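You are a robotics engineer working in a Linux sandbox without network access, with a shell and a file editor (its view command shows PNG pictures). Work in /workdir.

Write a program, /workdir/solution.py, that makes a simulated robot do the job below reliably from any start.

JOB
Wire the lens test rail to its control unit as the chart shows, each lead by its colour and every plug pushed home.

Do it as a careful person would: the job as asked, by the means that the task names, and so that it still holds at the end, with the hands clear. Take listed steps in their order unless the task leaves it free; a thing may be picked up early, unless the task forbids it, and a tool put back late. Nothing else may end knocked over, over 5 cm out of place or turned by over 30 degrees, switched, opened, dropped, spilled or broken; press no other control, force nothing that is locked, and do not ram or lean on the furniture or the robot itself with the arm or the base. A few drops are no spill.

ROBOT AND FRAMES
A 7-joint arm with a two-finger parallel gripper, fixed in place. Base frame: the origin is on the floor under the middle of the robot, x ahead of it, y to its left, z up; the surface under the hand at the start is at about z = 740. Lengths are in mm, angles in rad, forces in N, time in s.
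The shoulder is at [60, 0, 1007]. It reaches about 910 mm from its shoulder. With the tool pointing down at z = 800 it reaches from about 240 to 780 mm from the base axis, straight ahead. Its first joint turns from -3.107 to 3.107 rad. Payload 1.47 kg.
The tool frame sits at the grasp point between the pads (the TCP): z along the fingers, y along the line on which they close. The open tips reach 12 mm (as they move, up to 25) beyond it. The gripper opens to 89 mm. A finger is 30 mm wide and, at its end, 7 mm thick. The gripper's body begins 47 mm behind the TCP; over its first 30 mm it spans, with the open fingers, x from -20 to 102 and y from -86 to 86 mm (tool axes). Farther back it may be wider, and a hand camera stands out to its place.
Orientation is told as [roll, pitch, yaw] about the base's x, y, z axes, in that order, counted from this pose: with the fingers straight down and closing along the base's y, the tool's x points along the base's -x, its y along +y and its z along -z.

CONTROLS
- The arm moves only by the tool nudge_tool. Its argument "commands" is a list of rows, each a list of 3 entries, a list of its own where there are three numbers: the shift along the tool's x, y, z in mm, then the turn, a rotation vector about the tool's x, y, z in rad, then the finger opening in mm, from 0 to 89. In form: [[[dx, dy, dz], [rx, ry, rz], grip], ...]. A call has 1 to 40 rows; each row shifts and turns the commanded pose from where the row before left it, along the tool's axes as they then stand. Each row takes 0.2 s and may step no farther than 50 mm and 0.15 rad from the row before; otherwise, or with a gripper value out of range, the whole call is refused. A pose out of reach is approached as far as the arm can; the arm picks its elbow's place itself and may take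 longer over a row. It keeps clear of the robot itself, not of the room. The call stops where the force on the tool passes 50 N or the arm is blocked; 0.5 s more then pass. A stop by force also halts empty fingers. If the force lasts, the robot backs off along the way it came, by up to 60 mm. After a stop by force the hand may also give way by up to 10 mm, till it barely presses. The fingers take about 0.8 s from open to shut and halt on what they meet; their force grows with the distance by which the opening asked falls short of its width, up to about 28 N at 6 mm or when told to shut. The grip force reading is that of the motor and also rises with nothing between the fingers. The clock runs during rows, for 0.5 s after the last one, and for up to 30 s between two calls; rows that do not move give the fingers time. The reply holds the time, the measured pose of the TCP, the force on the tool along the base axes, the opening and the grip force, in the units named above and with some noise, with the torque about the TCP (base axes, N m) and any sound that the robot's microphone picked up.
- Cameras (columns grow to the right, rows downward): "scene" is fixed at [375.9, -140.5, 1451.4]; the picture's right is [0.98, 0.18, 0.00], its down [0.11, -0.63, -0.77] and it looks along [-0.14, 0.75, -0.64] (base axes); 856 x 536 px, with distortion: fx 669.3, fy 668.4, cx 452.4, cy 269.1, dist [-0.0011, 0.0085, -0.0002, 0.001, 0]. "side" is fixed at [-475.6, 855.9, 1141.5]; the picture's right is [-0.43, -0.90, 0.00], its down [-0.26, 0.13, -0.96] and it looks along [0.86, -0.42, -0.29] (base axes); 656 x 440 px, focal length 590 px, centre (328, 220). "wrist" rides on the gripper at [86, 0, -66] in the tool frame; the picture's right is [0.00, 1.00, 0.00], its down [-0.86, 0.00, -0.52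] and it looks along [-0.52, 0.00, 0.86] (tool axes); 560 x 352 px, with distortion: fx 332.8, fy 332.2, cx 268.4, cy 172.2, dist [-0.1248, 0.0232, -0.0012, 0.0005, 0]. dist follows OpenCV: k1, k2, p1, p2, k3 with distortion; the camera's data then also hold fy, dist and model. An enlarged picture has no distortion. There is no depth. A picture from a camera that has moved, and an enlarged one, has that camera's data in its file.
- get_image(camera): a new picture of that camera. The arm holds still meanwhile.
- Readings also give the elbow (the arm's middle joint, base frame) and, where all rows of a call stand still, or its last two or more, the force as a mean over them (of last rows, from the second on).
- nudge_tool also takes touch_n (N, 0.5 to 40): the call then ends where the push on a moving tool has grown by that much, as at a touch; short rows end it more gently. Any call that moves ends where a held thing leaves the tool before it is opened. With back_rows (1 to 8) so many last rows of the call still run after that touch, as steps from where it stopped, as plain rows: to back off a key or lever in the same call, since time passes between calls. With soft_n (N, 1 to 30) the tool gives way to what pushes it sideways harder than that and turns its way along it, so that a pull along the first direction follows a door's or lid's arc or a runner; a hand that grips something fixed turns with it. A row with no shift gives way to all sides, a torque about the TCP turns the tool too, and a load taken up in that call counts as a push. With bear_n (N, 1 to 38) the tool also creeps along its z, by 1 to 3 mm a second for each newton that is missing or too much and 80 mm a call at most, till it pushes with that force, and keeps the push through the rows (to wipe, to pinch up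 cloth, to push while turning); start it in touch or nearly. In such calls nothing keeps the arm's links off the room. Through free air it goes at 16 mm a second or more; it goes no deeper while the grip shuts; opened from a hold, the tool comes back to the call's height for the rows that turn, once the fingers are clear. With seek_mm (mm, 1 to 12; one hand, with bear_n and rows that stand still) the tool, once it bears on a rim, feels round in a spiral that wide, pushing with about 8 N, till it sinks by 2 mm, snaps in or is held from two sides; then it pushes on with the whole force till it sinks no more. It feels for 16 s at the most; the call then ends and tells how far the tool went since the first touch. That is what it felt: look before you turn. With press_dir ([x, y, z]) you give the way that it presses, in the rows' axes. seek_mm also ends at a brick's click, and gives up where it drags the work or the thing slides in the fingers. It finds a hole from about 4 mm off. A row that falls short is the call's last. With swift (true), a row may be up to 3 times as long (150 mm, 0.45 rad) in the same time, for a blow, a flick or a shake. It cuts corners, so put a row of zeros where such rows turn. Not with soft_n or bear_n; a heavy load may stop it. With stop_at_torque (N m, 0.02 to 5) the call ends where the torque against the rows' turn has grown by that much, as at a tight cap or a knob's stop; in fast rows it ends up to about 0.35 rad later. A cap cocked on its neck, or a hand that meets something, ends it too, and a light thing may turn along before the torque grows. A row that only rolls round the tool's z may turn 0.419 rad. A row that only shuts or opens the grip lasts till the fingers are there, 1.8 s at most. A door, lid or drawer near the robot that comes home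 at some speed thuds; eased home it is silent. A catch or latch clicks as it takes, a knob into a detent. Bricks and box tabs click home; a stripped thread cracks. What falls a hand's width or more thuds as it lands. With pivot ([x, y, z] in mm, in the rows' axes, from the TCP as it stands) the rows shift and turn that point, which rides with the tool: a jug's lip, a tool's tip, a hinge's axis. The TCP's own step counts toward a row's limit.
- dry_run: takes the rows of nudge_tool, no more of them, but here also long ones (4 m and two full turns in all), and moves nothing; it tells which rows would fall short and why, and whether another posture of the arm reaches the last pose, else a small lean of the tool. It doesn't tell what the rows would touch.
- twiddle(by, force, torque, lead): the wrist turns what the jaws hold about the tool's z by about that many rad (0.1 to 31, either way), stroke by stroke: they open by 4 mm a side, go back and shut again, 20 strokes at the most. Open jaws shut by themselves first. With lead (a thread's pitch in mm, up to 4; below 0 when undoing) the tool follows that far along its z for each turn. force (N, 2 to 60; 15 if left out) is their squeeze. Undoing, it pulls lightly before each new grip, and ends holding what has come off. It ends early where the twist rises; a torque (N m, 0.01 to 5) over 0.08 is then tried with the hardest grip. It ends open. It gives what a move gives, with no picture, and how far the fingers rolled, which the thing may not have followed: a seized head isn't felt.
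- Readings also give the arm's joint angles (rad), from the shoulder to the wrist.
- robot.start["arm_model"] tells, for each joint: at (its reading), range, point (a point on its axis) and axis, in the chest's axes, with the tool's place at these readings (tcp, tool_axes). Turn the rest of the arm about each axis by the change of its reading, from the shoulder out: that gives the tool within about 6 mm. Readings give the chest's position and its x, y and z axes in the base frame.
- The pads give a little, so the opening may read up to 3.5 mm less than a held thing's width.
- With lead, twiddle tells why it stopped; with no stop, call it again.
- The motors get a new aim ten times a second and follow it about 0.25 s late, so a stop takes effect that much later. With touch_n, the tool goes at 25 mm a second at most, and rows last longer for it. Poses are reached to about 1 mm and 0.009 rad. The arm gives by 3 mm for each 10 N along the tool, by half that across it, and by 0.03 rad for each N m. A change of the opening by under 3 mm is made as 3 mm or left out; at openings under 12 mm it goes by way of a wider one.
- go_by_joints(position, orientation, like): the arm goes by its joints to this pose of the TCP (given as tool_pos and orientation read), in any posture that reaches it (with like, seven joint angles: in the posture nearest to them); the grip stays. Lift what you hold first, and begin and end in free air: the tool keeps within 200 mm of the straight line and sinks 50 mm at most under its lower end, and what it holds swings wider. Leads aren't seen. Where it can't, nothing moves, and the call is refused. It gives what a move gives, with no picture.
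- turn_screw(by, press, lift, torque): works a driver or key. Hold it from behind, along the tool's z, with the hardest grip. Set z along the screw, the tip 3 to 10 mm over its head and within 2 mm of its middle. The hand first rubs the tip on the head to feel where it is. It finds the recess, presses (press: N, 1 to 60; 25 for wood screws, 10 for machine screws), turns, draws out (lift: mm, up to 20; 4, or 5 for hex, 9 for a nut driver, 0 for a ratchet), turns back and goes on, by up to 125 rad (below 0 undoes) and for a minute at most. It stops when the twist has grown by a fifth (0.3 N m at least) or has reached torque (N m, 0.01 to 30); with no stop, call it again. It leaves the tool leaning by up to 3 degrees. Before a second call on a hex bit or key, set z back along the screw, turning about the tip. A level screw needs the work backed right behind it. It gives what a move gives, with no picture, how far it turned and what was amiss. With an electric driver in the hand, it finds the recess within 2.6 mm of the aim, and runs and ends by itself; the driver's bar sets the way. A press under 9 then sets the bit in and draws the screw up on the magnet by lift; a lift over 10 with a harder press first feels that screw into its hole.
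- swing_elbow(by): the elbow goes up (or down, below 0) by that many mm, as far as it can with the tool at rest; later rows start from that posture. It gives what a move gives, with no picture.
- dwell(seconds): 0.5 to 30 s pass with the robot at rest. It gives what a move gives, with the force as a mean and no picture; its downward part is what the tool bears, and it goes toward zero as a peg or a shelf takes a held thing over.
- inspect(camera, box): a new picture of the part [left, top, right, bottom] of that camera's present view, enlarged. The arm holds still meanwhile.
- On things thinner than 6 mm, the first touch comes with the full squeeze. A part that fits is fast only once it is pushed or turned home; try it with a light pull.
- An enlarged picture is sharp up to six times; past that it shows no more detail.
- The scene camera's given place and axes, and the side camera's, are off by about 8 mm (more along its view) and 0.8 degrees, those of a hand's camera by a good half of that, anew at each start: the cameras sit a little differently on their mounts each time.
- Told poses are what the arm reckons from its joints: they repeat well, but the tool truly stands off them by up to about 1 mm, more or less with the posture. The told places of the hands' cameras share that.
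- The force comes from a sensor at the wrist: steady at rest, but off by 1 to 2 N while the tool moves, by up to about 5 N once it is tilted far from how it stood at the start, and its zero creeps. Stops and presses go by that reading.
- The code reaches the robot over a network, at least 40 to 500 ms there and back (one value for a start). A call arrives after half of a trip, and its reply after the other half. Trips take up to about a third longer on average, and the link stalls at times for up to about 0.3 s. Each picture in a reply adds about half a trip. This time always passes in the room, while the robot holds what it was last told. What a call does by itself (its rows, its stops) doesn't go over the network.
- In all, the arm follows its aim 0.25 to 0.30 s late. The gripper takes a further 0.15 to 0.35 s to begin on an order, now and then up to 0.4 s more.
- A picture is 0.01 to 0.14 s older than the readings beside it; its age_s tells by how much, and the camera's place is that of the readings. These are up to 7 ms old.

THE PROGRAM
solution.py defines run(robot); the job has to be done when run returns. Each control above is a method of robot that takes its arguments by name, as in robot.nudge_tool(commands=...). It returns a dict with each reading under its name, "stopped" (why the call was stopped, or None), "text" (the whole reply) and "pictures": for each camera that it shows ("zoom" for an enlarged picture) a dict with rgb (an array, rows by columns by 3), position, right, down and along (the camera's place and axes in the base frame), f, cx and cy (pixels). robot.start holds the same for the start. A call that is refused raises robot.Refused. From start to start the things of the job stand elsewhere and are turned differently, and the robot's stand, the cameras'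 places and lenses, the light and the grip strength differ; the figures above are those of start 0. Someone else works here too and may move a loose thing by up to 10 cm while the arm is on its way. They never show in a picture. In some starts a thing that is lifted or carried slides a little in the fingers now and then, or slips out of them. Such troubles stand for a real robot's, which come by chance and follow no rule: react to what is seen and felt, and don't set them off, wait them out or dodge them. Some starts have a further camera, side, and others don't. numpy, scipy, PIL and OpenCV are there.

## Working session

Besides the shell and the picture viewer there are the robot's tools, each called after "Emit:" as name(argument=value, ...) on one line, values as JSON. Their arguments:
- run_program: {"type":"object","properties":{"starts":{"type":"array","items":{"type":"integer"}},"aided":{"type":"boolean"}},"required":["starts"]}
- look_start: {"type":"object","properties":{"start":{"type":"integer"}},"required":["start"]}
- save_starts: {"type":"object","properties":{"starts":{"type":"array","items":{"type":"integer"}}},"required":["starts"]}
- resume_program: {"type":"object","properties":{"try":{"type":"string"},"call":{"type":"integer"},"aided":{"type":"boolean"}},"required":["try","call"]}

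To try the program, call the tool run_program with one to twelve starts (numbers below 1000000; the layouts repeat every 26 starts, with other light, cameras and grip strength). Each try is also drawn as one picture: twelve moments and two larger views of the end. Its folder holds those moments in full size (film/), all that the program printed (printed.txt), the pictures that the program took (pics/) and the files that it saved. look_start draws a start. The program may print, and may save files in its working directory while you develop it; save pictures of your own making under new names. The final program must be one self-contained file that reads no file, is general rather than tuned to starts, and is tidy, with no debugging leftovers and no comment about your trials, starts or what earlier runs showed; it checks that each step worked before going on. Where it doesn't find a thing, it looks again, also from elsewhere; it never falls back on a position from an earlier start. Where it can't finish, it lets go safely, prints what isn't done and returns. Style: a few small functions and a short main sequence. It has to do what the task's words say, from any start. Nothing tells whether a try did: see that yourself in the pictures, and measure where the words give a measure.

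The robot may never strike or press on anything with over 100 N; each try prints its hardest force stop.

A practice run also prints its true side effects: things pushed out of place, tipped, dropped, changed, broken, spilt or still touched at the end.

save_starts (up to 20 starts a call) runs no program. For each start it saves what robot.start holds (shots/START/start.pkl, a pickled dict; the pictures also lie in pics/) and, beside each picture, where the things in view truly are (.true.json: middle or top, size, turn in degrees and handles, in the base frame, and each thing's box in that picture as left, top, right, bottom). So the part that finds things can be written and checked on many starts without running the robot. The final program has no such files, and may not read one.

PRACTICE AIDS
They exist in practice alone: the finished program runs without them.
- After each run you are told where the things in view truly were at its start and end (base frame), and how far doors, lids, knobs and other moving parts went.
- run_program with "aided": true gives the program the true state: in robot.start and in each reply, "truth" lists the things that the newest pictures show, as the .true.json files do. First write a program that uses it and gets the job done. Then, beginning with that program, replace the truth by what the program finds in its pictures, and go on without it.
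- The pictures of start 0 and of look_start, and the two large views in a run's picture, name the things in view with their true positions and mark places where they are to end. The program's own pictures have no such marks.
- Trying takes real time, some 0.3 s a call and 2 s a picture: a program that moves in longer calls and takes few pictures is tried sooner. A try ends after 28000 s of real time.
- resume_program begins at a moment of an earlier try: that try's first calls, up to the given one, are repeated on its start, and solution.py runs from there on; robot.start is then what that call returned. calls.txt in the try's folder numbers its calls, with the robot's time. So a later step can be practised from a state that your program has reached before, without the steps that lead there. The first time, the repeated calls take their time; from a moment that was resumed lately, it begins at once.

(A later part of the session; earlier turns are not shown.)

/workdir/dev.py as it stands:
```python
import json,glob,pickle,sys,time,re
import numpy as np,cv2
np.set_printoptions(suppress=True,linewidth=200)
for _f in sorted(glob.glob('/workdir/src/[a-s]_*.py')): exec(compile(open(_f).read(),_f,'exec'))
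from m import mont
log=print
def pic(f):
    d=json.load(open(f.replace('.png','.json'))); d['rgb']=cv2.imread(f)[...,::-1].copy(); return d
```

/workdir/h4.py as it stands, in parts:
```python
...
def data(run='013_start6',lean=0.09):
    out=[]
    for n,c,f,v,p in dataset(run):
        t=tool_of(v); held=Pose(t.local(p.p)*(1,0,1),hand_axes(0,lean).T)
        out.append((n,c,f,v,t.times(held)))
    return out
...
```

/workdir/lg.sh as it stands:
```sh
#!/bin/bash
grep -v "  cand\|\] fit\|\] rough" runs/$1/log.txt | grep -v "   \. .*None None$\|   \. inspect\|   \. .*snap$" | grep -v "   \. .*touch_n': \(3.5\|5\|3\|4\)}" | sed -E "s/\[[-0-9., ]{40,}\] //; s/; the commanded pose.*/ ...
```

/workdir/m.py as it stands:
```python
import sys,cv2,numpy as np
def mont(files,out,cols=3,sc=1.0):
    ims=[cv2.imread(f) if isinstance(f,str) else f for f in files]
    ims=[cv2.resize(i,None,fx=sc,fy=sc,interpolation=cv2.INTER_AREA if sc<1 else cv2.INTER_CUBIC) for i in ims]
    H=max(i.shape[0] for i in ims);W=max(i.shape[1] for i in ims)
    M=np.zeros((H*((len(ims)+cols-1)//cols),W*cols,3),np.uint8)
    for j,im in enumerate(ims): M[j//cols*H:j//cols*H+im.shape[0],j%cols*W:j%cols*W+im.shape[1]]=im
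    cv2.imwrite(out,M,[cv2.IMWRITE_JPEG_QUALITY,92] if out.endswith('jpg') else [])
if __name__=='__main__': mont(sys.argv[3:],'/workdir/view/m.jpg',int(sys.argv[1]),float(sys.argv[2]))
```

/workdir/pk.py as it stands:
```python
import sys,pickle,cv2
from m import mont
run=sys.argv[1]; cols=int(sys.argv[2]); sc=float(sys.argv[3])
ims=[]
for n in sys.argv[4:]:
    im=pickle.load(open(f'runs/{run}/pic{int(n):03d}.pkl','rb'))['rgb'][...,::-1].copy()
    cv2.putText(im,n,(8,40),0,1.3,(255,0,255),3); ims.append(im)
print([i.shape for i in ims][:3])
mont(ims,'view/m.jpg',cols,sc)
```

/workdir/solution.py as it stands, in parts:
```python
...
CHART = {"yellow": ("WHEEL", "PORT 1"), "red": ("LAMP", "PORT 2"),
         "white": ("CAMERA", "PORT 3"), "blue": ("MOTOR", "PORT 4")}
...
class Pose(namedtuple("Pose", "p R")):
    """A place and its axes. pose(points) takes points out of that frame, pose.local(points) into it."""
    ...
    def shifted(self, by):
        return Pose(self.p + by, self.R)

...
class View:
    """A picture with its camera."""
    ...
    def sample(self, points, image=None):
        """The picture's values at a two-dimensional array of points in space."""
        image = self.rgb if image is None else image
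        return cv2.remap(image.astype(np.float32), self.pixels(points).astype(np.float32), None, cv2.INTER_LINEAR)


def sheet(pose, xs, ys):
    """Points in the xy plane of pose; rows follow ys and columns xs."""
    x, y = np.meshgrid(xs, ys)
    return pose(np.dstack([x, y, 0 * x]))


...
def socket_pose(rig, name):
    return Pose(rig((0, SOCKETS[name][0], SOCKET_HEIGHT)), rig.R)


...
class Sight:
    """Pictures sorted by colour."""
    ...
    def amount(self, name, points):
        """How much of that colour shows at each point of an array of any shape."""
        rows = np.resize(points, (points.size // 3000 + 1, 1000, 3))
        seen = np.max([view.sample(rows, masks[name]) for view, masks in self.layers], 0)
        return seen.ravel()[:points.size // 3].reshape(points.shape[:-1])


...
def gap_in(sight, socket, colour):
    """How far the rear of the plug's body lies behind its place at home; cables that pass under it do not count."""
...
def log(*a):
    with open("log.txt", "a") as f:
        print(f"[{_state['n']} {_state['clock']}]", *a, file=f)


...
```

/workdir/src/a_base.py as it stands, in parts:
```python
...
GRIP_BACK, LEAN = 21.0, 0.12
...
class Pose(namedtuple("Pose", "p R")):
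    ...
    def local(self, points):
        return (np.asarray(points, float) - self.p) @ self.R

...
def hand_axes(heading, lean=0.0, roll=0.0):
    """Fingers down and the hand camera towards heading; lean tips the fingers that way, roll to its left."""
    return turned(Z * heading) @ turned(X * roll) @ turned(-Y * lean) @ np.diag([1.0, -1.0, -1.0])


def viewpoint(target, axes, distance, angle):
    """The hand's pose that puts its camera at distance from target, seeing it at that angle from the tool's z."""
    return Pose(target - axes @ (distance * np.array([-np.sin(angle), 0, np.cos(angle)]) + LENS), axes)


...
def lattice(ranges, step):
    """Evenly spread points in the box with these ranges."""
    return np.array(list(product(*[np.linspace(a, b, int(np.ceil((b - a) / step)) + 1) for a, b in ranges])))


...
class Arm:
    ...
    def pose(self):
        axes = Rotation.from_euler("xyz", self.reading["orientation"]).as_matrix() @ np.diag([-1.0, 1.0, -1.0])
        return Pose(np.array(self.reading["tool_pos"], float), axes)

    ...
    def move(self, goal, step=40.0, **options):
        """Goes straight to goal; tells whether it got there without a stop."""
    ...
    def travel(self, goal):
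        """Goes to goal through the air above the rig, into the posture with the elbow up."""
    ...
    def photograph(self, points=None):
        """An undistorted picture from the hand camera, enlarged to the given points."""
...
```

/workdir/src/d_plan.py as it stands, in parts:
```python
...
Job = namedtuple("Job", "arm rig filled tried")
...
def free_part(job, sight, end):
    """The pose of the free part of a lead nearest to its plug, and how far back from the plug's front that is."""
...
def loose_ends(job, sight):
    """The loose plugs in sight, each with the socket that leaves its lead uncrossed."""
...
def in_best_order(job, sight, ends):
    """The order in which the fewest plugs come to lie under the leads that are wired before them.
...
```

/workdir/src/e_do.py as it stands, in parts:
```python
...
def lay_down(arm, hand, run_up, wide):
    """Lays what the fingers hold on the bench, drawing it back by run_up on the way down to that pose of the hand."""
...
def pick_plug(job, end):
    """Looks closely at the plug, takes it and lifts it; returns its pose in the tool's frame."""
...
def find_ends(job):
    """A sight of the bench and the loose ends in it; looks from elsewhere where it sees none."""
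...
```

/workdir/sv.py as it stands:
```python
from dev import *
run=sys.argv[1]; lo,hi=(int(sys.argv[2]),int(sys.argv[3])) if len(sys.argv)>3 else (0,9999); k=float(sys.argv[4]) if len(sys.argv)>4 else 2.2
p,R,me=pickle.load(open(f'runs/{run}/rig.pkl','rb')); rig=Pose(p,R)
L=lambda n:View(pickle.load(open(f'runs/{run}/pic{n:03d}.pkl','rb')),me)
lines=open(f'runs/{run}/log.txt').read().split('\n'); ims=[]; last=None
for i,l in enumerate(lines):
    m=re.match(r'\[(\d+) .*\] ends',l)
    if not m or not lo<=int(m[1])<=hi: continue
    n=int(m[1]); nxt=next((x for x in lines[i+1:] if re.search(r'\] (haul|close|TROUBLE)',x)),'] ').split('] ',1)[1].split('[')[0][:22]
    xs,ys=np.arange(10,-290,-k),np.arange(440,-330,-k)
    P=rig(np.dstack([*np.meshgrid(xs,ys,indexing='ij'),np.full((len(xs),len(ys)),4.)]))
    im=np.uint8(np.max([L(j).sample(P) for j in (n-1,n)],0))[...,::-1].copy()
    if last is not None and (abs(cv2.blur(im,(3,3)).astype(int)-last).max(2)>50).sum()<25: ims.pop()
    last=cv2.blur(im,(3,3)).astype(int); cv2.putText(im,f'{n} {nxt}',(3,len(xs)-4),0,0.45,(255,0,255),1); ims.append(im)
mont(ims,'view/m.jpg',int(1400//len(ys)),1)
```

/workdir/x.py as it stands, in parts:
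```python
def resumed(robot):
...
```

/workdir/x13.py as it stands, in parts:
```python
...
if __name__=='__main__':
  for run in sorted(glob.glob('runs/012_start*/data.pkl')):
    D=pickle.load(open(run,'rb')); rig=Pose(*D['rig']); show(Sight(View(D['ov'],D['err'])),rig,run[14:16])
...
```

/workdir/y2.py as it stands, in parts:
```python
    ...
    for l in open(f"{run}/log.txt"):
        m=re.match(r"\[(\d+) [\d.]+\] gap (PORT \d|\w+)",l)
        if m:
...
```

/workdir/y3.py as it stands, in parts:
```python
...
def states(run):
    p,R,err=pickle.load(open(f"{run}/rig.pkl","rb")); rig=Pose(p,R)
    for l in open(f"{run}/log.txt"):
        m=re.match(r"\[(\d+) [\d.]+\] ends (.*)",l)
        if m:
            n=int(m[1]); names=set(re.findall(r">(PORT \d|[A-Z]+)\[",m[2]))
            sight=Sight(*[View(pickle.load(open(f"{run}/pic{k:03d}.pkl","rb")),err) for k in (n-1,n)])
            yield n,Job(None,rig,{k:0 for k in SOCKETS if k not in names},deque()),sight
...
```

View /workdir/view/m.jpg

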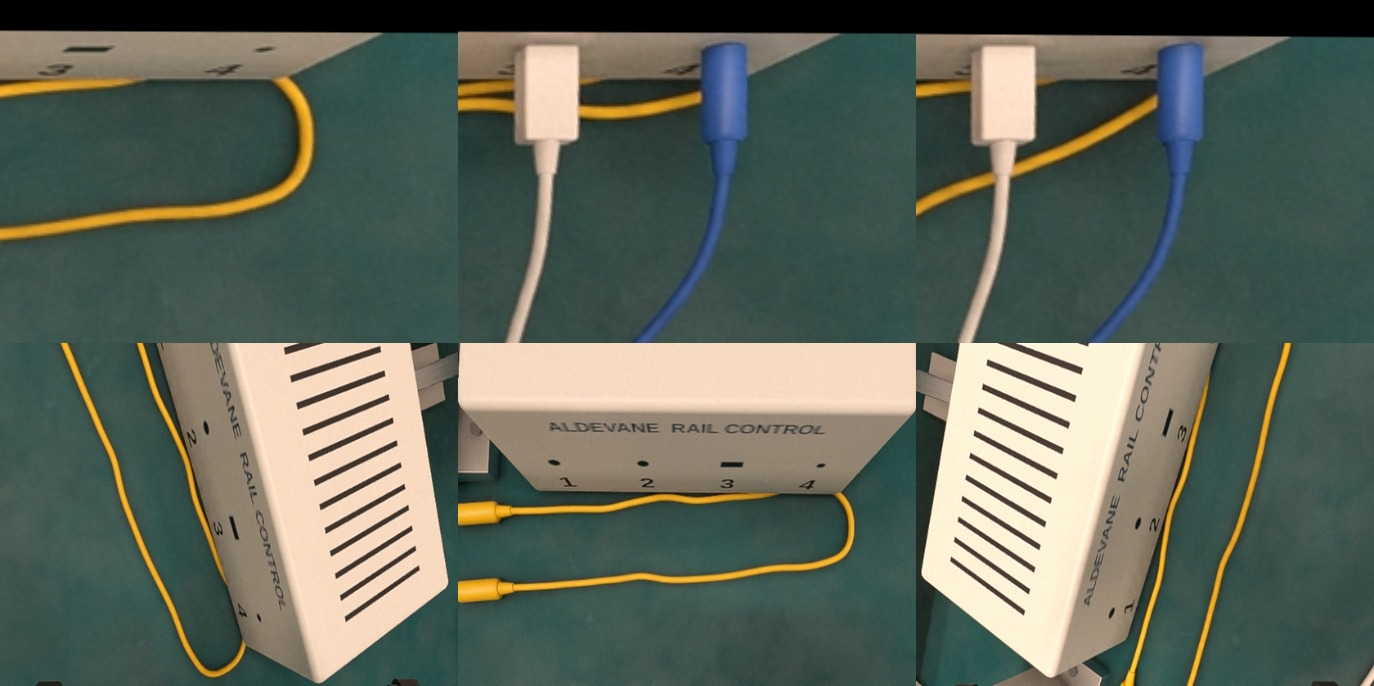

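View /workdir/runs/023_start64/film.png

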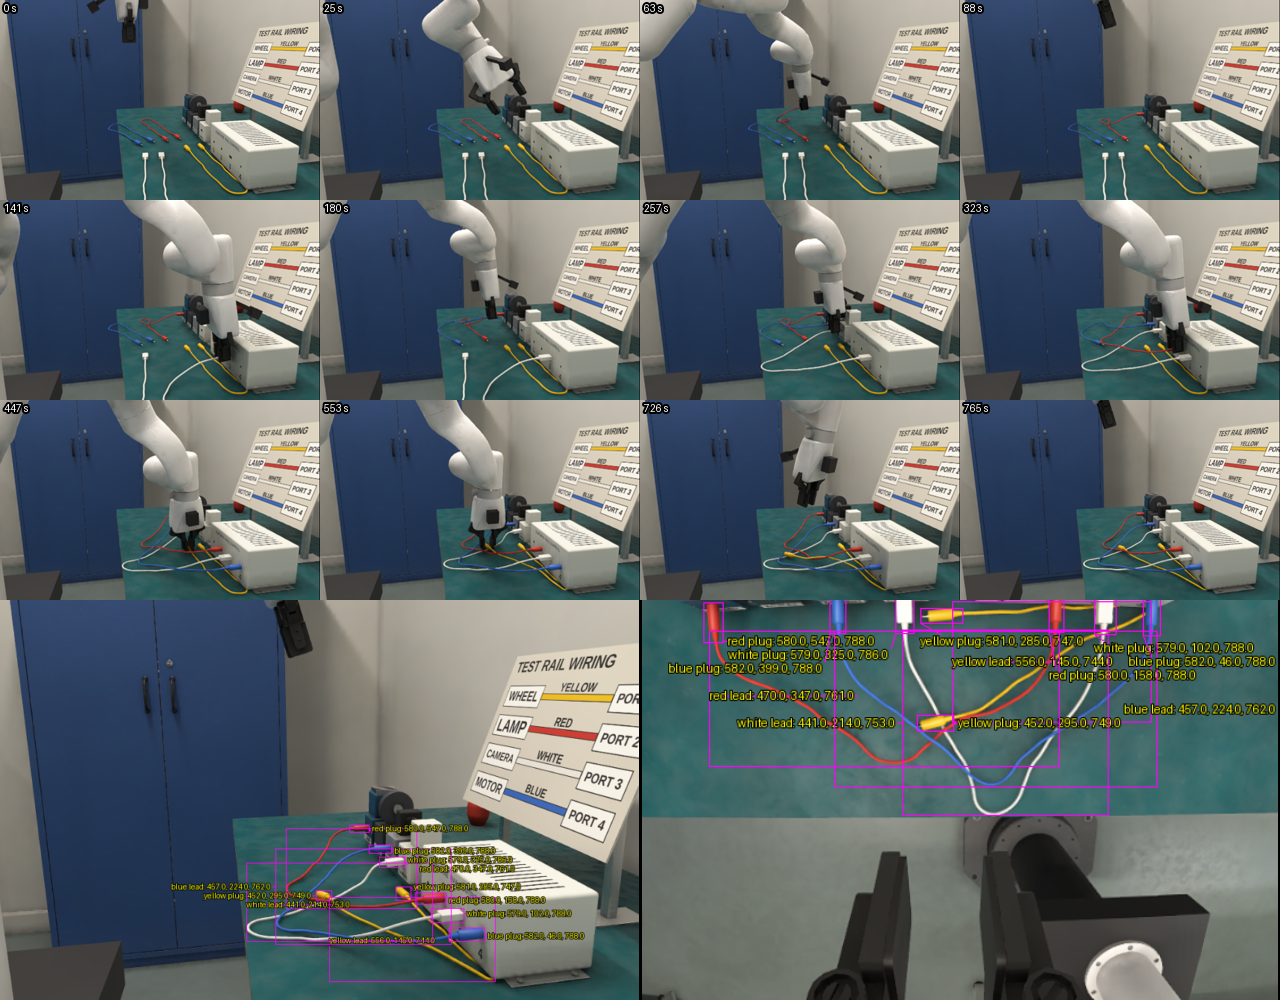

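```bash
cd /workdir && cat mkx.py; cat build.sh; head -30 e6.py; python3 - <<'E'
from y3 import *
for n,job,sight in states("runs/023_start64"):
    for e in in_best_order(job,sight,loose_ends(job,sight)):
        if e.colour=="yellow":
            f=free_part(job,sight,e); print(e.socket,len(e.line),job.rig.local(e.line[::6])[:,:2].round().tolist(), f and (job.rig.local(f[0].p).round(),f[1]))
    break
E
```

```text
import sys,pickle,numpy as np
p,R,e=pickle.load(open(f'runs/{sys.argv[1]}/rig.pkl','rb'))
print(f'''
def resumed(robot):
    robot = Logged(robot)
    robot.start = dict(robot.start, pictures=robot.get_image(camera="wrist")["pictures"])
    arm = Arm(robot)
    arm.mount_error = np.array({e.tolist()})
    rig = Pose(np.array({p.tolist()}), np.array({R.tolist()}))
    keep("rig", (rig.p, rig.R, arm.mount_error))
    return arm, rig
''')
print(open(sys.argv[2]).read())
#!/bin/bash
cd /workdir
if [ "$1" = final ]; then cat src/[a-e]_*.py | grep -v '#DEBUG' > solution.py
else cat src/[a-e]_*.py src/t_debug.py $1 > solution.py; fi
python3 -m py_compile solution.py && wc -l solution.py
Z=np.array([0,0,1.])
def frame(e,tau,rho=0):
    x=e*np.cos(tau)+Z*np.sin(tau); z=-Z*np.cos(tau)+e*np.sin(tau)
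    return Rot.from_rotvec(e*rho).as_matrix()@np.c_[x,np.cross(z,x),z]
def run(robot):
    a=Arm(robot); tau=np.radians(10); a.grip=0
    psi=np.radians(45.2); n=np.array([np.cos(psi),np.sin(psi),0]); d=np.array([n[1],-n[0],0]); P1=np.array([374.85,538.1,787.9])
    if a.last['width']>15: G=np.array([18.65,0,26.83]); S=P1+d*112; pin=9; X0=-1.6
    else: G=np.array([18.03,0,24.84]); S=P1+d*168; pin=14; X0=.4
    R=frame(n,tau)
    still=[[0,0,0],[0,0,0],0]
    def rep(tag,l,show=True):
        a.last=l; X=a.p+a.R@G-S; f=np.array(l['contact_force'])
        if show: print(' ',tag,'pos',np.round([X@d,X@n-X0,X[2]],1),'f',np.round([f@d,f@n,f[2]],1),np.round(Rot.from_matrix(R.T@a.R).as_rotvec(),3),l['clock'],l['stopped'] or '',l['text'].split('\n')[14:],[k for k in l if 'hear' in k or 'sound' in k])
    def mv(v,w=np.zeros(3),**kw): return robot.nudge_tool(commands=[[(a.R.T@v).tolist(),list(w),0]]+[still]*(0 if kw else 2),**kw)
    rep('start',robot.nudge_tool(commands=[still]*2))
    pd=(R.T@n).tolist()
    for i,(off,kw) in enumerate([((0,0),{})]+[(o,{}) for o in ((1.3,0),(0,1.3),(0,-1.3),(2,0),(0,2),(0,-2),(-2.7,0),(0,2.7),(0,-2.7),(0,0))]+[((3,0),dict(seek_mm=4,pivot=(G+R.T@n*pin).tolist())),((0,3),dict(seek_mm=4,pivot=(G+R.T@n*pin).tolist()))]):
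        print('===',off,kw)
        for k in (7,5,3):
            rep('pre',mv(S-n*(pin+k-X0)-a.R@G+d*off[0]+Z*off[1]-a.p,Rot.from_matrix(a.R.T@R).as_rotvec()*(k==7)),k==3)
        try: rep('push',robot.nudge_tool(commands=[still]*15,press_dir=pd,bear_n=18,**kw))
        except robot.Refused as x: print(x); continue
        if i==0:
            for v in (d*2,-d*2,Z*2,-Z*2,-n*2,n*2): rep('stiff',mv(v))
            rep('ease',robot.nudge_tool(commands=[still]*10,press_dir=pd,bear_n=1.5))
        for k in range(8):
            rep('pull',mv(-n*8),False)
            if (a.p+a.R@G-S)@n<-pin-2.5+X0: break
PORT 1 102 [[-15.0, 86.0], [-12.0, 51.0], [-10.0, 15.0], [-8.0, -21.0], [-2.0, -57.0], [-1.0, -92.0], [0.0, -128.0], [8.0, -163.0], [2.0, -197.0], [-30.0, -204.0], [-44.0, -172.0], [-47.0, -136.0], [-52.0, -101.0], [-53.0, -65.0], [-53.0, -29.0], [-57.0, 7.0], [-59.0, 43.0]] None
WHEEL 102 [[-63.0, 83.0], [-60.0, 47.0], [-57.0, 11.0], [-54.0, -25.0], [-51.0, -61.0], [-52.0, -96.0], [-48.0, -132.0], [-44.0, -168.0], [-34.0, -201.0], [-1.0, -201.0], [11.0, -169.0], [0.0, -135.0], [-2.0, -99.0], [-0.0, -63.0], [-8.0, -28.0], [-9.0, 8.0], [-10.0, 44.0]] (array([-61.,  65.,   2.]), 18.0)
```

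```bash
cd /workdir && ./lg.sh 023_start85 130 | grep -v "touched\|lowest\|bear_n\|go_by\|push\|gap\|in hand" | grep -v "^[0-9]* width 1[2367]" | cut -c1-130 | awk '$1>100' | head -70; python3 sv.py 023_start85
```

```text
103 close yellow PORT 1 (array([-37.8, -78,, 6.5]), 57.0)
130 ends w>PORT 3[-173,25]R w>CAMERA[-220,16]R b>PORT 4[-196,83]R y>WHEEL[-79,-52] r>PORT 2[-88,4]R
130 free place [-75,-110,5] 69.0 43.0
133 close white PORT 3 (array([-171.3, 24.4, 5,]), 96.4)
159 ends w>CAMERA[-220,15]R b>PORT 4[-196,82]R r>PORT 2[-87,4]R y>WHEEL[-45,-21]
159 free place [-125,120,5] 0.0 19.0
162 close white CAMERA (array([-218.7, 15,, 5,]), 102.8)
187 ends b>PORT 4[-196,83]R r>PORT 2[-87,3]R y>WHEEL[-32,-28]C
187 free place [-105,-180,6] 0.0 7.0
190 close blue PORT 4 (array([-195.8, 81.6, 6.5]), -48.2)
212 TROUBLE the blue plug is not in PORT 4
216 ends r>PORT 2[-86,4]R y>WHEEL[-32,-28]C
216 free place [-115,40,6] 0.0 88.0
219 close red PORT 2 (array([-85.7, 3.7, 6.5]), -96.4)
247 ends y>WHEEL[-31,-28]C
247 haul blue 18.0 [-55,-184,2]
250 TROUBLE the blue lead does not lie free where it was seen
254 ends y>WHEEL[-31,-28]C
254 haul blue 30.0 [-66,-179,2]
257 TROUBLE the blue lead does not lie free where it was seen
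261 ends y>WHEEL[-31,-28]C
261 haul blue 6.0 [-44,-189,2]
264 TROUBLE the blue lead does not lie free where it was seen
268 ends y>WHEEL[-31,-28]C
268 haul blue 48.0 [-79,-166,2]
271 free place [-85,-230,6] -48.0 28.0
277 width 2.8
278 'touch_n': 7.0} [470.6, 338.6, 769.7] [2.5, 2.6, 0.0] 2.8 stopped in row 2: touch
279 'touch_n': 7.0} [471.4, 337.3, 781.0] [4.2, 3.7, -3.1] 2.8 stopped in row 2: touch
280 'touch_n': 7.0} [472.2, 335.6, 781.3] [5.1, 5.7, -4.1] 2.8 stopped in row 1: touch
287 ends y>WHEEL[-31,-28]C
287 haul blue 60.0 [-87,-157,2]
290 TROUBLE the blue lead does not lie free where it was seen
294 ends y>WHEEL[-31,-28]C
294 haul blue 72.0 [-94,-148,2]
297 TROUBLE the blue lead does not lie free where it was seen
301 ends y>WHEEL[-31,-28]C
301 haul blue 84.0 [-101,-138,2]
304 free place [-75,-230,6] -47.0 24.0
310 width 2.5
311 'touch_n': 7.0} [431.1, 341.4, 772.7] [3.1, 0.8, -0.1] 2.5 stopped in row 2: touch
312 'touch_n': 7.0} [433.5, 341.1, 800.6] [6.5, 1.7, -3.2] 2.5 stopped in row 3: touch
313 'touch_n': 7.0} [444.9, 321.0, 800.7] [4.5, 4.0, -2.8] 2.5 stopped in row 3: touch
320 ends y>WHEEL[-30,-27]C
320 haul blue 54.0 [-90,-170,2]
323 TROUBLE the blue lead does not lie free where it was seen
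327 ends y>WHEEL[-30,-28]C
327 haul blue 102.0 [-111,-127,2]
330 free place [-85,-230,6] -46.0 31.0
336 width 2.5
337 'touch_n': 7.0} [414.1, 342.1, 773.3] [3.3, 0.9, 0.2] 2.5 stopped in row 2: touch
338 'touch_n': 7.0} [418.1, 340.9, 804.4] [4.6, 1.3, -3.2] 2.5 stopped in row 3: touch
339 'touch_n': 7.0} [438.4, 306.5, 804.8] [4.1, 4.8, -2.8] 2.5 stopped in row 4: touch
346 ends b>PORT 4[-32,110]C y>WHEEL[-30,-27]C
346 haul blue 48.0 [-62,72,2]
349 free place [-165,140,6] 51.0 77.0
355 width 7.2
362 free place [-105,-180,6] 0.0 7.0
365 close blue PORT 4 (array([-169.1, 141,, 6.5]), 61.9)
391 ends y>WHEEL[-30,-27]C
391 haul yellow 192.0 [-215,-56,2]
394 free place [-205,140,6] 78.0 55.0
400 width 3.5
401 'touch_n': 7.0} [296.0, 300.7, 772.3] [0.8, 2.5, 0.5] 3.5 stopped in row 2: touch
403 'touch_n': 7.0} [298.0, 303.9, 872.6] [2.6, 5.5, -1.8] 3.5 stopped in row 3: touch
404 'touch_n': 7.0} [247.0, 357.5, 872.6] [3.6, 2.8, -1.3] 3.5 stopped in row 8: touch
411 ends y>WHEEL[-32,-42]C
411 TROUBLE no free place to take hold of a loose lead
415 ends y>WHEEL[-32,-42]C
415 TROUBLE no free place to take hold of a loose lead
```

View /workdir/view/m.jpg

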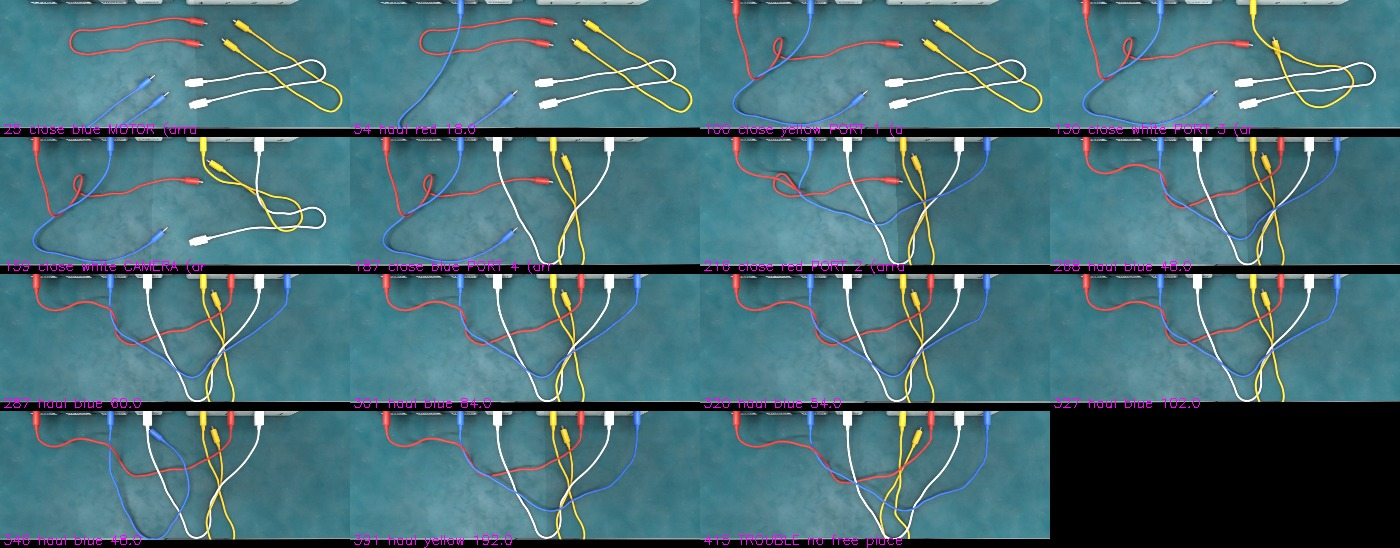

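```bash
cd /workdir && grep -h "gap PORT 3" runs/023_start84/log.txt; grep -h "gap CAMERA" runs/023_start65/log.txt; grep -h "gap WHEEL" runs/023_start67/log.txt;  ./lg.sh 023_start68 130 | grep -B16 TROUBLE | grep -v "touched\|lowest\|free place"; cat > y4.py <<'E'
import sys,pickle,numpy as np,cv2,re
from solution import *
from m import mont
col={n:c for c in CHART for n in CHART[c]}
ims=[]
for spec in sys.argv[1:]:
    run,name,k=spec.split(":"); run="runs/"+run; name=name.replace("_"," ")
    p,R,err=pickle.load(open(f"{run}/rig.pkl","rb")); rig=Pose(p,R)
    n=[int(m[1]) for l in open(f"{run}/log.txt") if (m:=re.match(r"\[(\d+) [\d.]+\] gap "+name,l))][int(k)]
    v=View(pickle.load(open(f"{run}/pic{n:03d}.pkl","rb")),err); S=Sight(v)
    pts=sheet(socket_pose(rig,name).shifted(Z*3),np.arange(-55,8,.2),np.arange(16,-16,-.2))
    a=np.uint8(v.sample(pts))[...,::-1].copy(); b=np.uint8(np.dstack([S.amount(col[name],pts)]*3)*255)
    for im in (a,b):
        for x in (-30,0): im[::6,int((x+55)/.2)]=(255,0,255)
    cv2.putText(a,f"{run[-2:]} {n} {gap_in(S,socket_pose(rig,name),col[name])}"[:13],(2,14),0,.5,(255,0,255),1)
    ims.append(np.vstack([a,b]))
mont(ims,"view/m.jpg",4,1)
E
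python3 y4.py 023_start85:PORT_4:0 023_start85:PORT_4:1 023_start84:PORT_3:0 023_start84:PORT_3:-1 023_start65:CAMERA:0 023_start65:CAMERA:1 023_start65:CAMERA:-1 023_start67:WHEEL:1
```

```text
[81 183.0] gap PORT 3 1.2
[307 614.9] gap PORT 3 0.9
[219 405.0] gap CAMERA 1.7
[278 499.9] gap CAMERA 1.6
[290 521.0] gap CAMERA 0.3
[314 548.9] gap CAMERA 0.4
[206 371.4] gap WHEEL -0.1
[266 488.1] gap WHEEL 1.0
[278 509.4] gap WHEEL -0.6
[302 534.1] gap WHEEL -0.3
19 ,go_by_joints {'position': [121.15, 598.88, 923.39], 'orientation': [-0.49, 0.4, 2.51], 'like': [1.58, 0.3, 0.0, 1.8, 0.0, 1.1,
25 ends r>LAMP[-67,73]R w>PORT 3[-176,-43]R b>MOTOR[-164,27]R y>PORT 1[-48,-2]R b>PORT 4[-210,43]R y>WHEEL[-94,12]R r>PORT 2[-117,
28 close red LAMP (array([-66.5, 72.2, 6.5]), -99.7)
34 width 12.9
36 'touch_n': 7.0} [169.2, 560.2, 839.4] [-0.2, -0.2, 0.0] 0.0 stopped in row 9: the held thing left the tool
41 gap LAMP None
41 TROUBLE the red plug is not in LAMP
```

View /workdir/view/m.jpg

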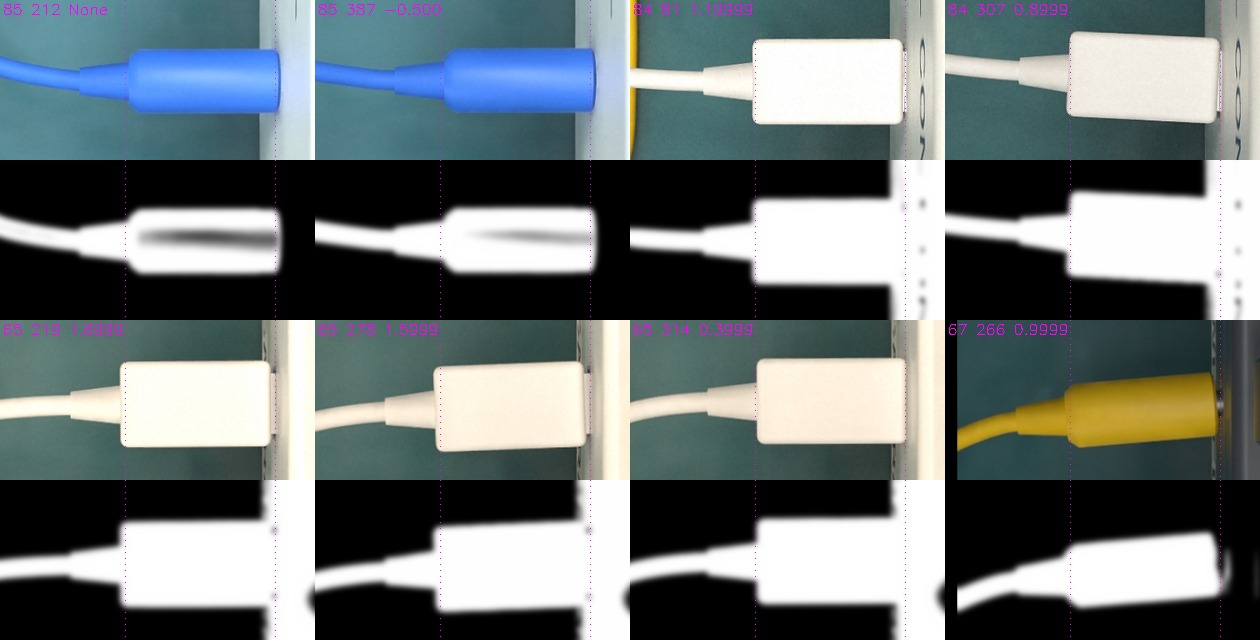

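```bash
cd /workdir && grep -B22 "^\[81 .*gap" runs/023_start84/log.txt | grep "push\|in hand"; grep -B22 "^\[219 .*gap" runs/023_start65/log.txt | grep "push\|in hand"; grep -A30 "^\[278 .*gap" runs/023_start65/log.txt | grep "push"; for r in runs/023*; do ./lg.sh ${r#runs/} | grep -A9 "touched.* 4.3$" | grep "touched.* 4.3\|width\|in hand\|snap\|TROUBLE\|left the" | grep -v "push 1.5" | cut -c1-60 | tr '\n' ';'; echo; done | sed -E 's/[0-9]+ (touched|width|in hand|push)/\1/g'
```

```text
[70 149.6] in hand white [-0.5  0.   0.5] -1.9 0.65 17.2
[74 156.9] push 7 [-6.5 -0.   0.5] [-7.  -0.3  4.2] 
[75 173.8] push 8 [-0.5 -0.7  0.1] [-9.   0.8 -1.5] snap
[76 176.6] push 1.5 [-0.4 -0.7  0.1] [-2.7  2.1 -8.1] snap
[208 374.5] in hand white [-0.5  0.   0.1] -0.7 0.64 17.3
[212 381.0] push 7 [-6.7 -0.1  0.3] [-6.7 -1.3  4. ] 
[213 397.3] push 8 [-1.4 -0.7  0.4] [-2.1 -1.1 -1.6] snap
[214 399.9] push 1.5 [-1.5 -0.7  0.3] [-0.8  0.  -0.5] snap
[282 507.7] push 7 [-1.2  0.2  0. ] [-7.1 -1.   2.9] 
[283 510.3] push 12 [-0.   0.5  0.1] [-10.5  -0.3   0.6] 
[284 512.9] push 16 [0.1 0.4 0.1] [-15.9  -1.6   0.2] 
[285 515.5] push 1.5 [ 0.1  0.4 -0. ] [-3.  -0.4  0.7] 
touched -0.8 4.3;width 12.7;width 12.7;in hand yellow [-1.3 -0,0.4] 2.9 0.79 12.7;touched -0.7 4.3;width 12.7;width 12.7;in hand blue [-1.3 -0,-0,] -1.0 0.8 12.7;
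touched 0.19 4.3;width 12.8;386 TROUBLE the yellow plug is not in WHEEL;390 TROUBLE no free place to take hold of a loose lead;
touched -1.61 4.3;width 12.8;in hand red [-0.5 0,0.3] -3.3 0.79 12.8;push 16 [-0.2 -0.6 -0.3] [-14,0.6 0.9] snap;touched -0.51 4.3;width 12.4;in hand blue [-0.5 0,0.6] -3.0 0.75 12.4;push 20 [7.5 -0.6 7.5] [-20.1 0.3 8.9] snap;
touched -0.9 4.3;width 17.3;width 16.7;in hand white [1.3 -0,0,] -0.3 0.66 17.3;
touched -1.11 4.3;width 12.9;in hand red [3.2 -0,-0.7] -1.0 0.77 12.9;push 16 [-0.3 0.4 0.7] [-12.3 0,-1.4] snap;
touched -0.81 4.3;width 12.9;in hand red [0.8 0,-0.8] -0.1 0.78 12.9;push 16 [0.8 -1.1 0.2] [-9.9 -0.4 -0.3] snap;
touched -0.8 4.3;width 12.9;width 12.9;in hand yellow [-0.7 0,0.6] -2.1 0.8 12.9;
```

```bash
cd /workdir && ./lg.sh 023_start65 150 | grep -B12 -A3 "push 20 .7.5"; python3 - <<'E'
import pickle,glob,numpy as np
from solution import *
from m import mont
ims=[]
for run in sorted(glob.glob('runs/012_start*/data.pkl')):
    D=pickle.load(open(run,'rb')); rig=Pose(*D['rig']); v=View(D['ov'],D['err'])
    pts=rig(np.dstack([*np.meshgrid(np.arange(430,-290,-1.6),np.arange(15,-80,-1.6))[::-1],np.zeros((60,450))+2]))
    im=np.uint8(v.sample(pts))[...,::-1].copy(); cv2.putText(im,run[14:16],(2,55),0,.5,(255,0,255),1); ims.append(im)
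print(len(ims)); mont(ims,"view/m.jpg",3,1)
E
ls shots | head -30 | tr '\n' ' '
```

```text
230 touched -0.1 0.0
231 lowest 1.1 roll 0.0 [-0.2 -0.1 -0.1]
232 width 12.8
238 free place [-105,-180,7] 0.0 7.0
241 close blue PORT 4 (array([-184.6, 78.6, 6.5]), -123.8)
245 touched -0.51 4.3
246 lowest -0.31 roll 0.0 [-0.6 0.1 0.5]
247 width 12.4
250 in hand blue [-0.5 0,0.6] -3.0 0.75 12.4
254 push 7 [-7.5 -0.3 -0.6] [-3.5 -0.1 -0.2] 
255 push 12 [-4.6 -0.5 -0.5] [-11.7 -0.3 3.6] 
256 push 16 [-4.2 -0.4 -0.3] [-15.5 0.8 0.8] 
257 push 20 [7.5 -0.6 7.5] [-20.1 0.3 8.9] snap
258 push 1.5 [7.4 -0.4 7.6] [-1.1 -1.3 9.1] snap
263 gap PORT 4 0.2
266 gap WHEEL -0.1
10
0 1 10 11 12 13 14 15 16 17 18 19 2 20 21 22 23 24 25 3 4 5 6 7 8 9 
```

View /workdir/view/m.jpg

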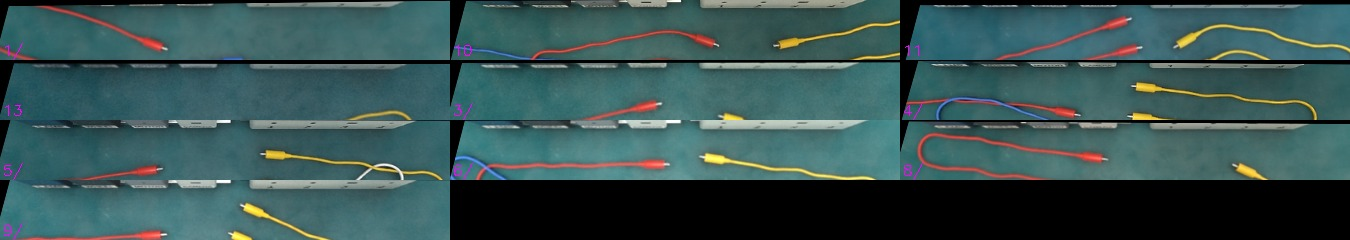

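```bash
cd /workdir && cat > e7.py <<'E'
def run(robot):
    arm, rig = resumed(robot)
    job = Job(arm, rig, {}, deque(maxlen=10))
    sight, ends = find_ends(job)
    end = next(e for e in ends if e.socket == "WHEEL")
    held = pick_plug(job, end)
    zero = arm.force
    corner = rig((5, -190, 0))
    arm.move(Pose(rig((-215, -20, 60)), hand_axes(rig.heading + 2.3, LEAN)), step=20, touch_n=4)
    for k in range(40):
        d = (arm.pose.p - corner) * (1, 1, 0); d /= np.linalg.norm(d)
        arm.move(arm.pose.shifted(d * 4), step=2)
        f = np.linalg.norm(arm.force - zero)
        print(k, round(float(np.linalg.norm((arm.pose.p - corner)[:2]))), round(float(f), 1), end=" | ")
        if f > 22 or rig.local(arm.pose.p)[0] < -265: break
    arm.move(arm.pose.shifted(-d * 20))
    lay_down(arm, Pose(arm.pose.p * (1, 1, 0) + Z * 767, arm.pose.R), 0 * X, 6.5)
    sight, ends = find_ends(job)
    log("ends", *[e.socket for e in ends])
E
python3 mkx.py 023_start64 e7.py > x.py && ./build.sh x.py
```

```text
1164 solution.py
```

Emit:
resume_program(try="023_start64", call=23)

```text
start 64: the program ran to its end; ended at 99 s after 38 calls; force stops 0; side effects: none; picture: runs/024_start64/film.png
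truly, at the start (base frame, mm): yellow lead middle [568.0, 128.0, 743.0]; yellow plug middle [532.0, 281.0, 746.0], turned 5.0 degrees; yellow plug middle [581.0, 285.0, 746.0], turned 4.0 degrees; red lead middle [472.0, 539.0, 742.0]; red plug middle [482.0, 381.0, 746.0], turned -168.0 degrees; red plug middle [529.0, 391.0, 746.0], turned -168.0 degrees; white lead middle [397.0, 94.0, 742.0]; white plug middle [395.0, 252.0, 745.0], turned -8.0 degrees; white plug middle [442.0, 245.0, 745.0], turned -8.0 degrees; blue lead middle [347.0, 517.0, 740.0]; blue plug middle [386.0, 362.0, 746.0], turned -156.0 degrees; blue plug middle [430.0, 381.0, 746.0], turned -156.0 degrees
truly, at the end (base frame, mm): yellow lead middle [534.0, 126.0, 743.0]; yellow plug middle [353.0, 215.0, 747.0], turned 47.0 degrees; yellow plug middle [581.0, 285.0, 746.0], turned 4.0 degrees; red lead middle [472.0, 539.0, 742.0]; red plug middle [482.0, 381.0, 746.0], turned -168.0 degrees; red plug middle [529.0, 391.0, 746.0], turned -168.0 degrees; white lead middle [397.0, 94.0, 742.0]; white plug middle [395.0, 252.0, 745.0], turned -8.0 degrees; white plug middle [442.0, 245.0, 745.0], turned -8.0 degrees; blue lead middle [347.0, 517.0, 740.0]; blue plug middle [386.0, 362.0, 746.0], turned -156.0 degrees; blue plug middle [430.0, 381.0, 746.0], turned -156.0 degrees
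0 282 0.4 | 1 286 0.4 | 2 290 0.7 | 3 294 1.8 | 4 297 4.3 | 5 300 6.8 | 6 303 7.7 | 7 306 9.3 | 8 309 12.4 | 9 311 16.0 | 10 314 19.3 | 11 317 22.1 |
```

```bash
cd /workdir && cat > e8.py <<'E'
def run(robot):
    arm, rig = resumed(robot)
    for head, lean in ((0.0, 1.15), (0.7, 1.1)):
        t = rig((0, -175, 5))
        arm.travel(viewpoint(t, hand_axes(rig.heading + head, lean), 260, 0.0))
        arm.photograph(t + lattice([(-40, 40), (-40, 40), (-10, 20)], 100))
E
python3 mkx.py 023_start64 e8.py > x.py && ./build.sh x.py
```

```text
1151 solution.py
```

Emit:
resume_program(try="023_start64", call=23)

```text
start 64: the program crashed; ended at 47 s after 7 calls; force stops 1, the hardest at 50 N; side effects: none; picture: runs/025_start64/film.png
truly, at the start (base frame, mm): yellow lead middle [568.0, 128.0, 743.0]; yellow plug middle [532.0, 281.0, 746.0], turned 5.0 degrees; yellow plug middle [581.0, 285.0, 746.0], turned 4.0 degrees; red lead middle [472.0, 539.0, 742.0]; red plug middle [482.0, 381.0, 746.0], turned -168.0 degrees; red plug middle [529.0, 391.0, 746.0], turned -168.0 degrees; white lead middle [397.0, 94.0, 742.0]; white plug middle [395.0, 252.0, 745.0], turned -8.0 degrees; white plug middle [442.0, 245.0, 745.0], turned -8.0 degrees; blue lead middle [347.0, 517.0, 740.0]; blue plug middle [386.0, 362.0, 746.0], turned -156.0 degrees; blue plug middle [430.0, 381.0, 746.0], turned -156.0 degrees
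truly, at the end (base frame, mm): yellow lead middle [568.0, 128.0, 743.0]; yellow plug middle [532.0, 281.0, 746.0], turned 5.0 degrees; yellow plug middle [581.0, 285.0, 746.0], turned 4.0 degrees; red lead middle [472.0, 539.0, 742.0]; red plug middle [482.0, 381.0, 746.0], turned -168.0 degrees; red plug middle [529.0, 391.0, 746.0], turned -168.0 degrees; white lead middle [397.0, 94.0, 742.0]; white plug middle [395.0, 252.0, 745.0], turned -8.0 degrees; white plug middle [442.0, 245.0, 745.0], turned -8.0 degrees; blue lead middle [347.0, 517.0, 740.0]; blue plug middle [386.0, 362.0, 746.0], turned -156.0 degrees; blue plug middle [430.0, 381.0, 746.0], turned -156.0 degrees
Traceback (most recent call last):
  File "solution.py", line 1150, in run
    arm.photograph(t + lattice([(-40, 40), (-40, 40), (-10, 20)], 100))
    ~~~~~~~~~~~~~~^^^^^^^^^^^^^^^^^^^^^^^^^^^^^^^^^^^^^^^^^^^^^^^^^^^^^
  File "solution.py", line 272, in photograph
    reply = self.robot.inspect(camera="wrist", box=[int(v) for v in (*low, *high)])
  File "solution.py", line 1123, in call
    r = getattr(self.r, name)(**k)
Refused: the box must be [left, top, right, bottom]
```

```bash
cd /workdir && python3 pk.py 025_start64 2 1.1 $(ls runs/025_start64/pic*.pkl | sed 's/.*pic0*//; s/.pkl//')
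```

```text
[(350, 560, 3)]
```

View /workdir/view/m.jpg

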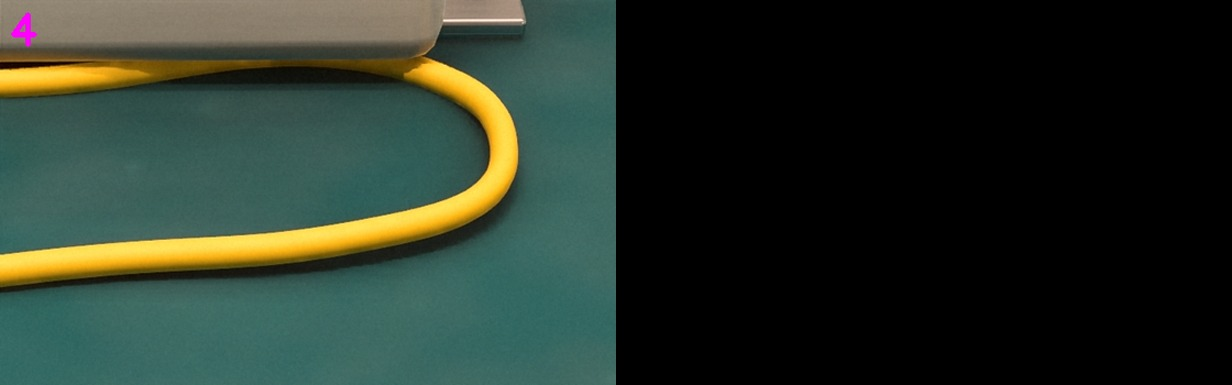

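```bash
cd /workdir && cat > e7.py <<'E'
def run(robot):
    arm, rig = resumed(robot)
    job = Job(arm, rig, {}, deque(maxlen=10))
    sight, ends = find_ends(job)
    end = next(e for e in ends if e.socket == "WHEEL")
    held = pick_plug(job, end)
    zero = arm.force
    corner = rig((5, -190, 0))
    arm.move(Pose(rig((-200, -190, 90)), hand_axes(rig.heading + 2.6, LEAN)), step=20, touch_n=4)
    for target, head, most in (((-50, -460, 60), -1.9, 22), ((-160, -400, 60), -2.3, 22), ((-50, -460, 60), -1.9, 40)):
        if head == -1.9 and most == 22:
            arm.move(Pose(rig((-200, -190, 90)), hand_axes(rig.heading + 0.3, LEAN)), step=20)
        arm.move(Pose(rig(target), hand_axes(rig.heading + head, LEAN)), step=20, touch_n=4)
        free = False
        for k in range(25):
            d = (arm.pose.p - corner) * (1, 1, 0); d /= np.linalg.norm(d)
            arm.move(arm.pose.shifted(d * 5), step=2.5)
            f = np.linalg.norm(arm.force - zero); r = np.linalg.norm((arm.pose.p - corner)[:2])
            print(round(float(r)), round(float(f), 1), end=" | ")
            if f > most: break
        else:
            free = True
        print(arm.reading["width"], arm.sounds)
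        arm.move(arm.pose.shifted(-d * 40))
        if free: break
    lay_down(arm, Pose(arm.pose.p * (1, 1, 0) + Z * 767, arm.pose.R), 0 * X, 6.5)
    sight, ends = find_ends(job)
    log("ends", *[e.socket for e in ends])
E
python3 mkx.py 023_start64 e7.py > x.py && ./build.sh x.py
```

```text
1173 solution.py
```

Emit:
resume_program(try="023_start64", call=23)

```text
start 64: the program ran to its end; ended at 192 s after 82 calls; force stops 0; side effects: none; picture: runs/026_start64/film.png
truly, at the start (base frame, mm): yellow lead middle [568.0, 128.0, 743.0]; yellow plug middle [532.0, 281.0, 746.0], turned 5.0 degrees; yellow plug middle [581.0, 285.0, 746.0], turned 4.0 degrees; red lead middle [472.0, 539.0, 742.0]; red plug middle [482.0, 381.0, 746.0], turned -168.0 degrees; red plug middle [529.0, 391.0, 746.0], turned -168.0 degrees; white lead middle [397.0, 94.0, 742.0]; white plug middle [395.0, 252.0, 745.0], turned -8.0 degrees; white plug middle [442.0, 245.0, 745.0], turned -8.0 degrees; blue lead middle [347.0, 517.0, 740.0]; blue plug middle [386.0, 362.0, 746.0], turned -156.0 degrees; blue plug middle [430.0, 381.0, 746.0], turned -156.0 degrees
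truly, at the end (base frame, mm): yellow lead middle [578.0, -3.0, 744.0]; yellow plug middle [543.0, -288.0, 747.0], turned -1.0 degrees; yellow plug middle [596.0, 286.0, 746.0], turned 178.0 degrees; red lead middle [472.0, 539.0, 742.0]; red plug middle [482.0, 381.0, 746.0], turned -168.0 degrees; red plug middle [529.0, 391.0, 746.0], turned -168.0 degrees; white lead middle [397.0, 94.0, 742.0]; white plug middle [395.0, 252.0, 745.0], turned -8.0 degrees; white plug middle [442.0, 245.0, 745.0], turned -8.0 degrees; blue lead middle [347.0, 517.0, 740.0]; blue plug middle [386.0, 362.0, 746.0], turned -156.0 degrees; blue plug middle [430.0, 381.0, 746.0], turned -156.0 degrees
280 0.6 | 286 0.5 | 290 0.8 | 296 0.8 | 300 0.7 | 305 1.2 | 310 2.5 | 312 4.9 | 315 8.0 | 317 11.3 | 319 14.9 | 321 18.1 | 323 21.5 | 325 24.8 | 13.2 
271 0.5 | 277 0.5 | 281 0.5 | 287 0.5 | 292 0.3 | 297 0.5 | 302 0.5 | 308 0.5 | 312 0.9 | 316 4.5 | 318 9.1 | 320 14.1 | 323 20.0 | 325 24.9 | 13.2 
280 0.5 | 285 0.5 | 290 0.4 | 295 0.4 | 299 0.4 | 305 0.5 | 309 0.7 | 314 1.5 | 316 4.4 | 318 7.9 | 320 11.0 | 322 15.2 | 323 18.0 | 325 21.9 | 345 5.8 | 346 8.7 | 348 12.3 | 365 0.6 | 369 0.6 | 375 0.5 | 379 0.7 | 385 0.5 | 390 0.7 | 394 0.8 | 399 0.6 | 0.0
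```

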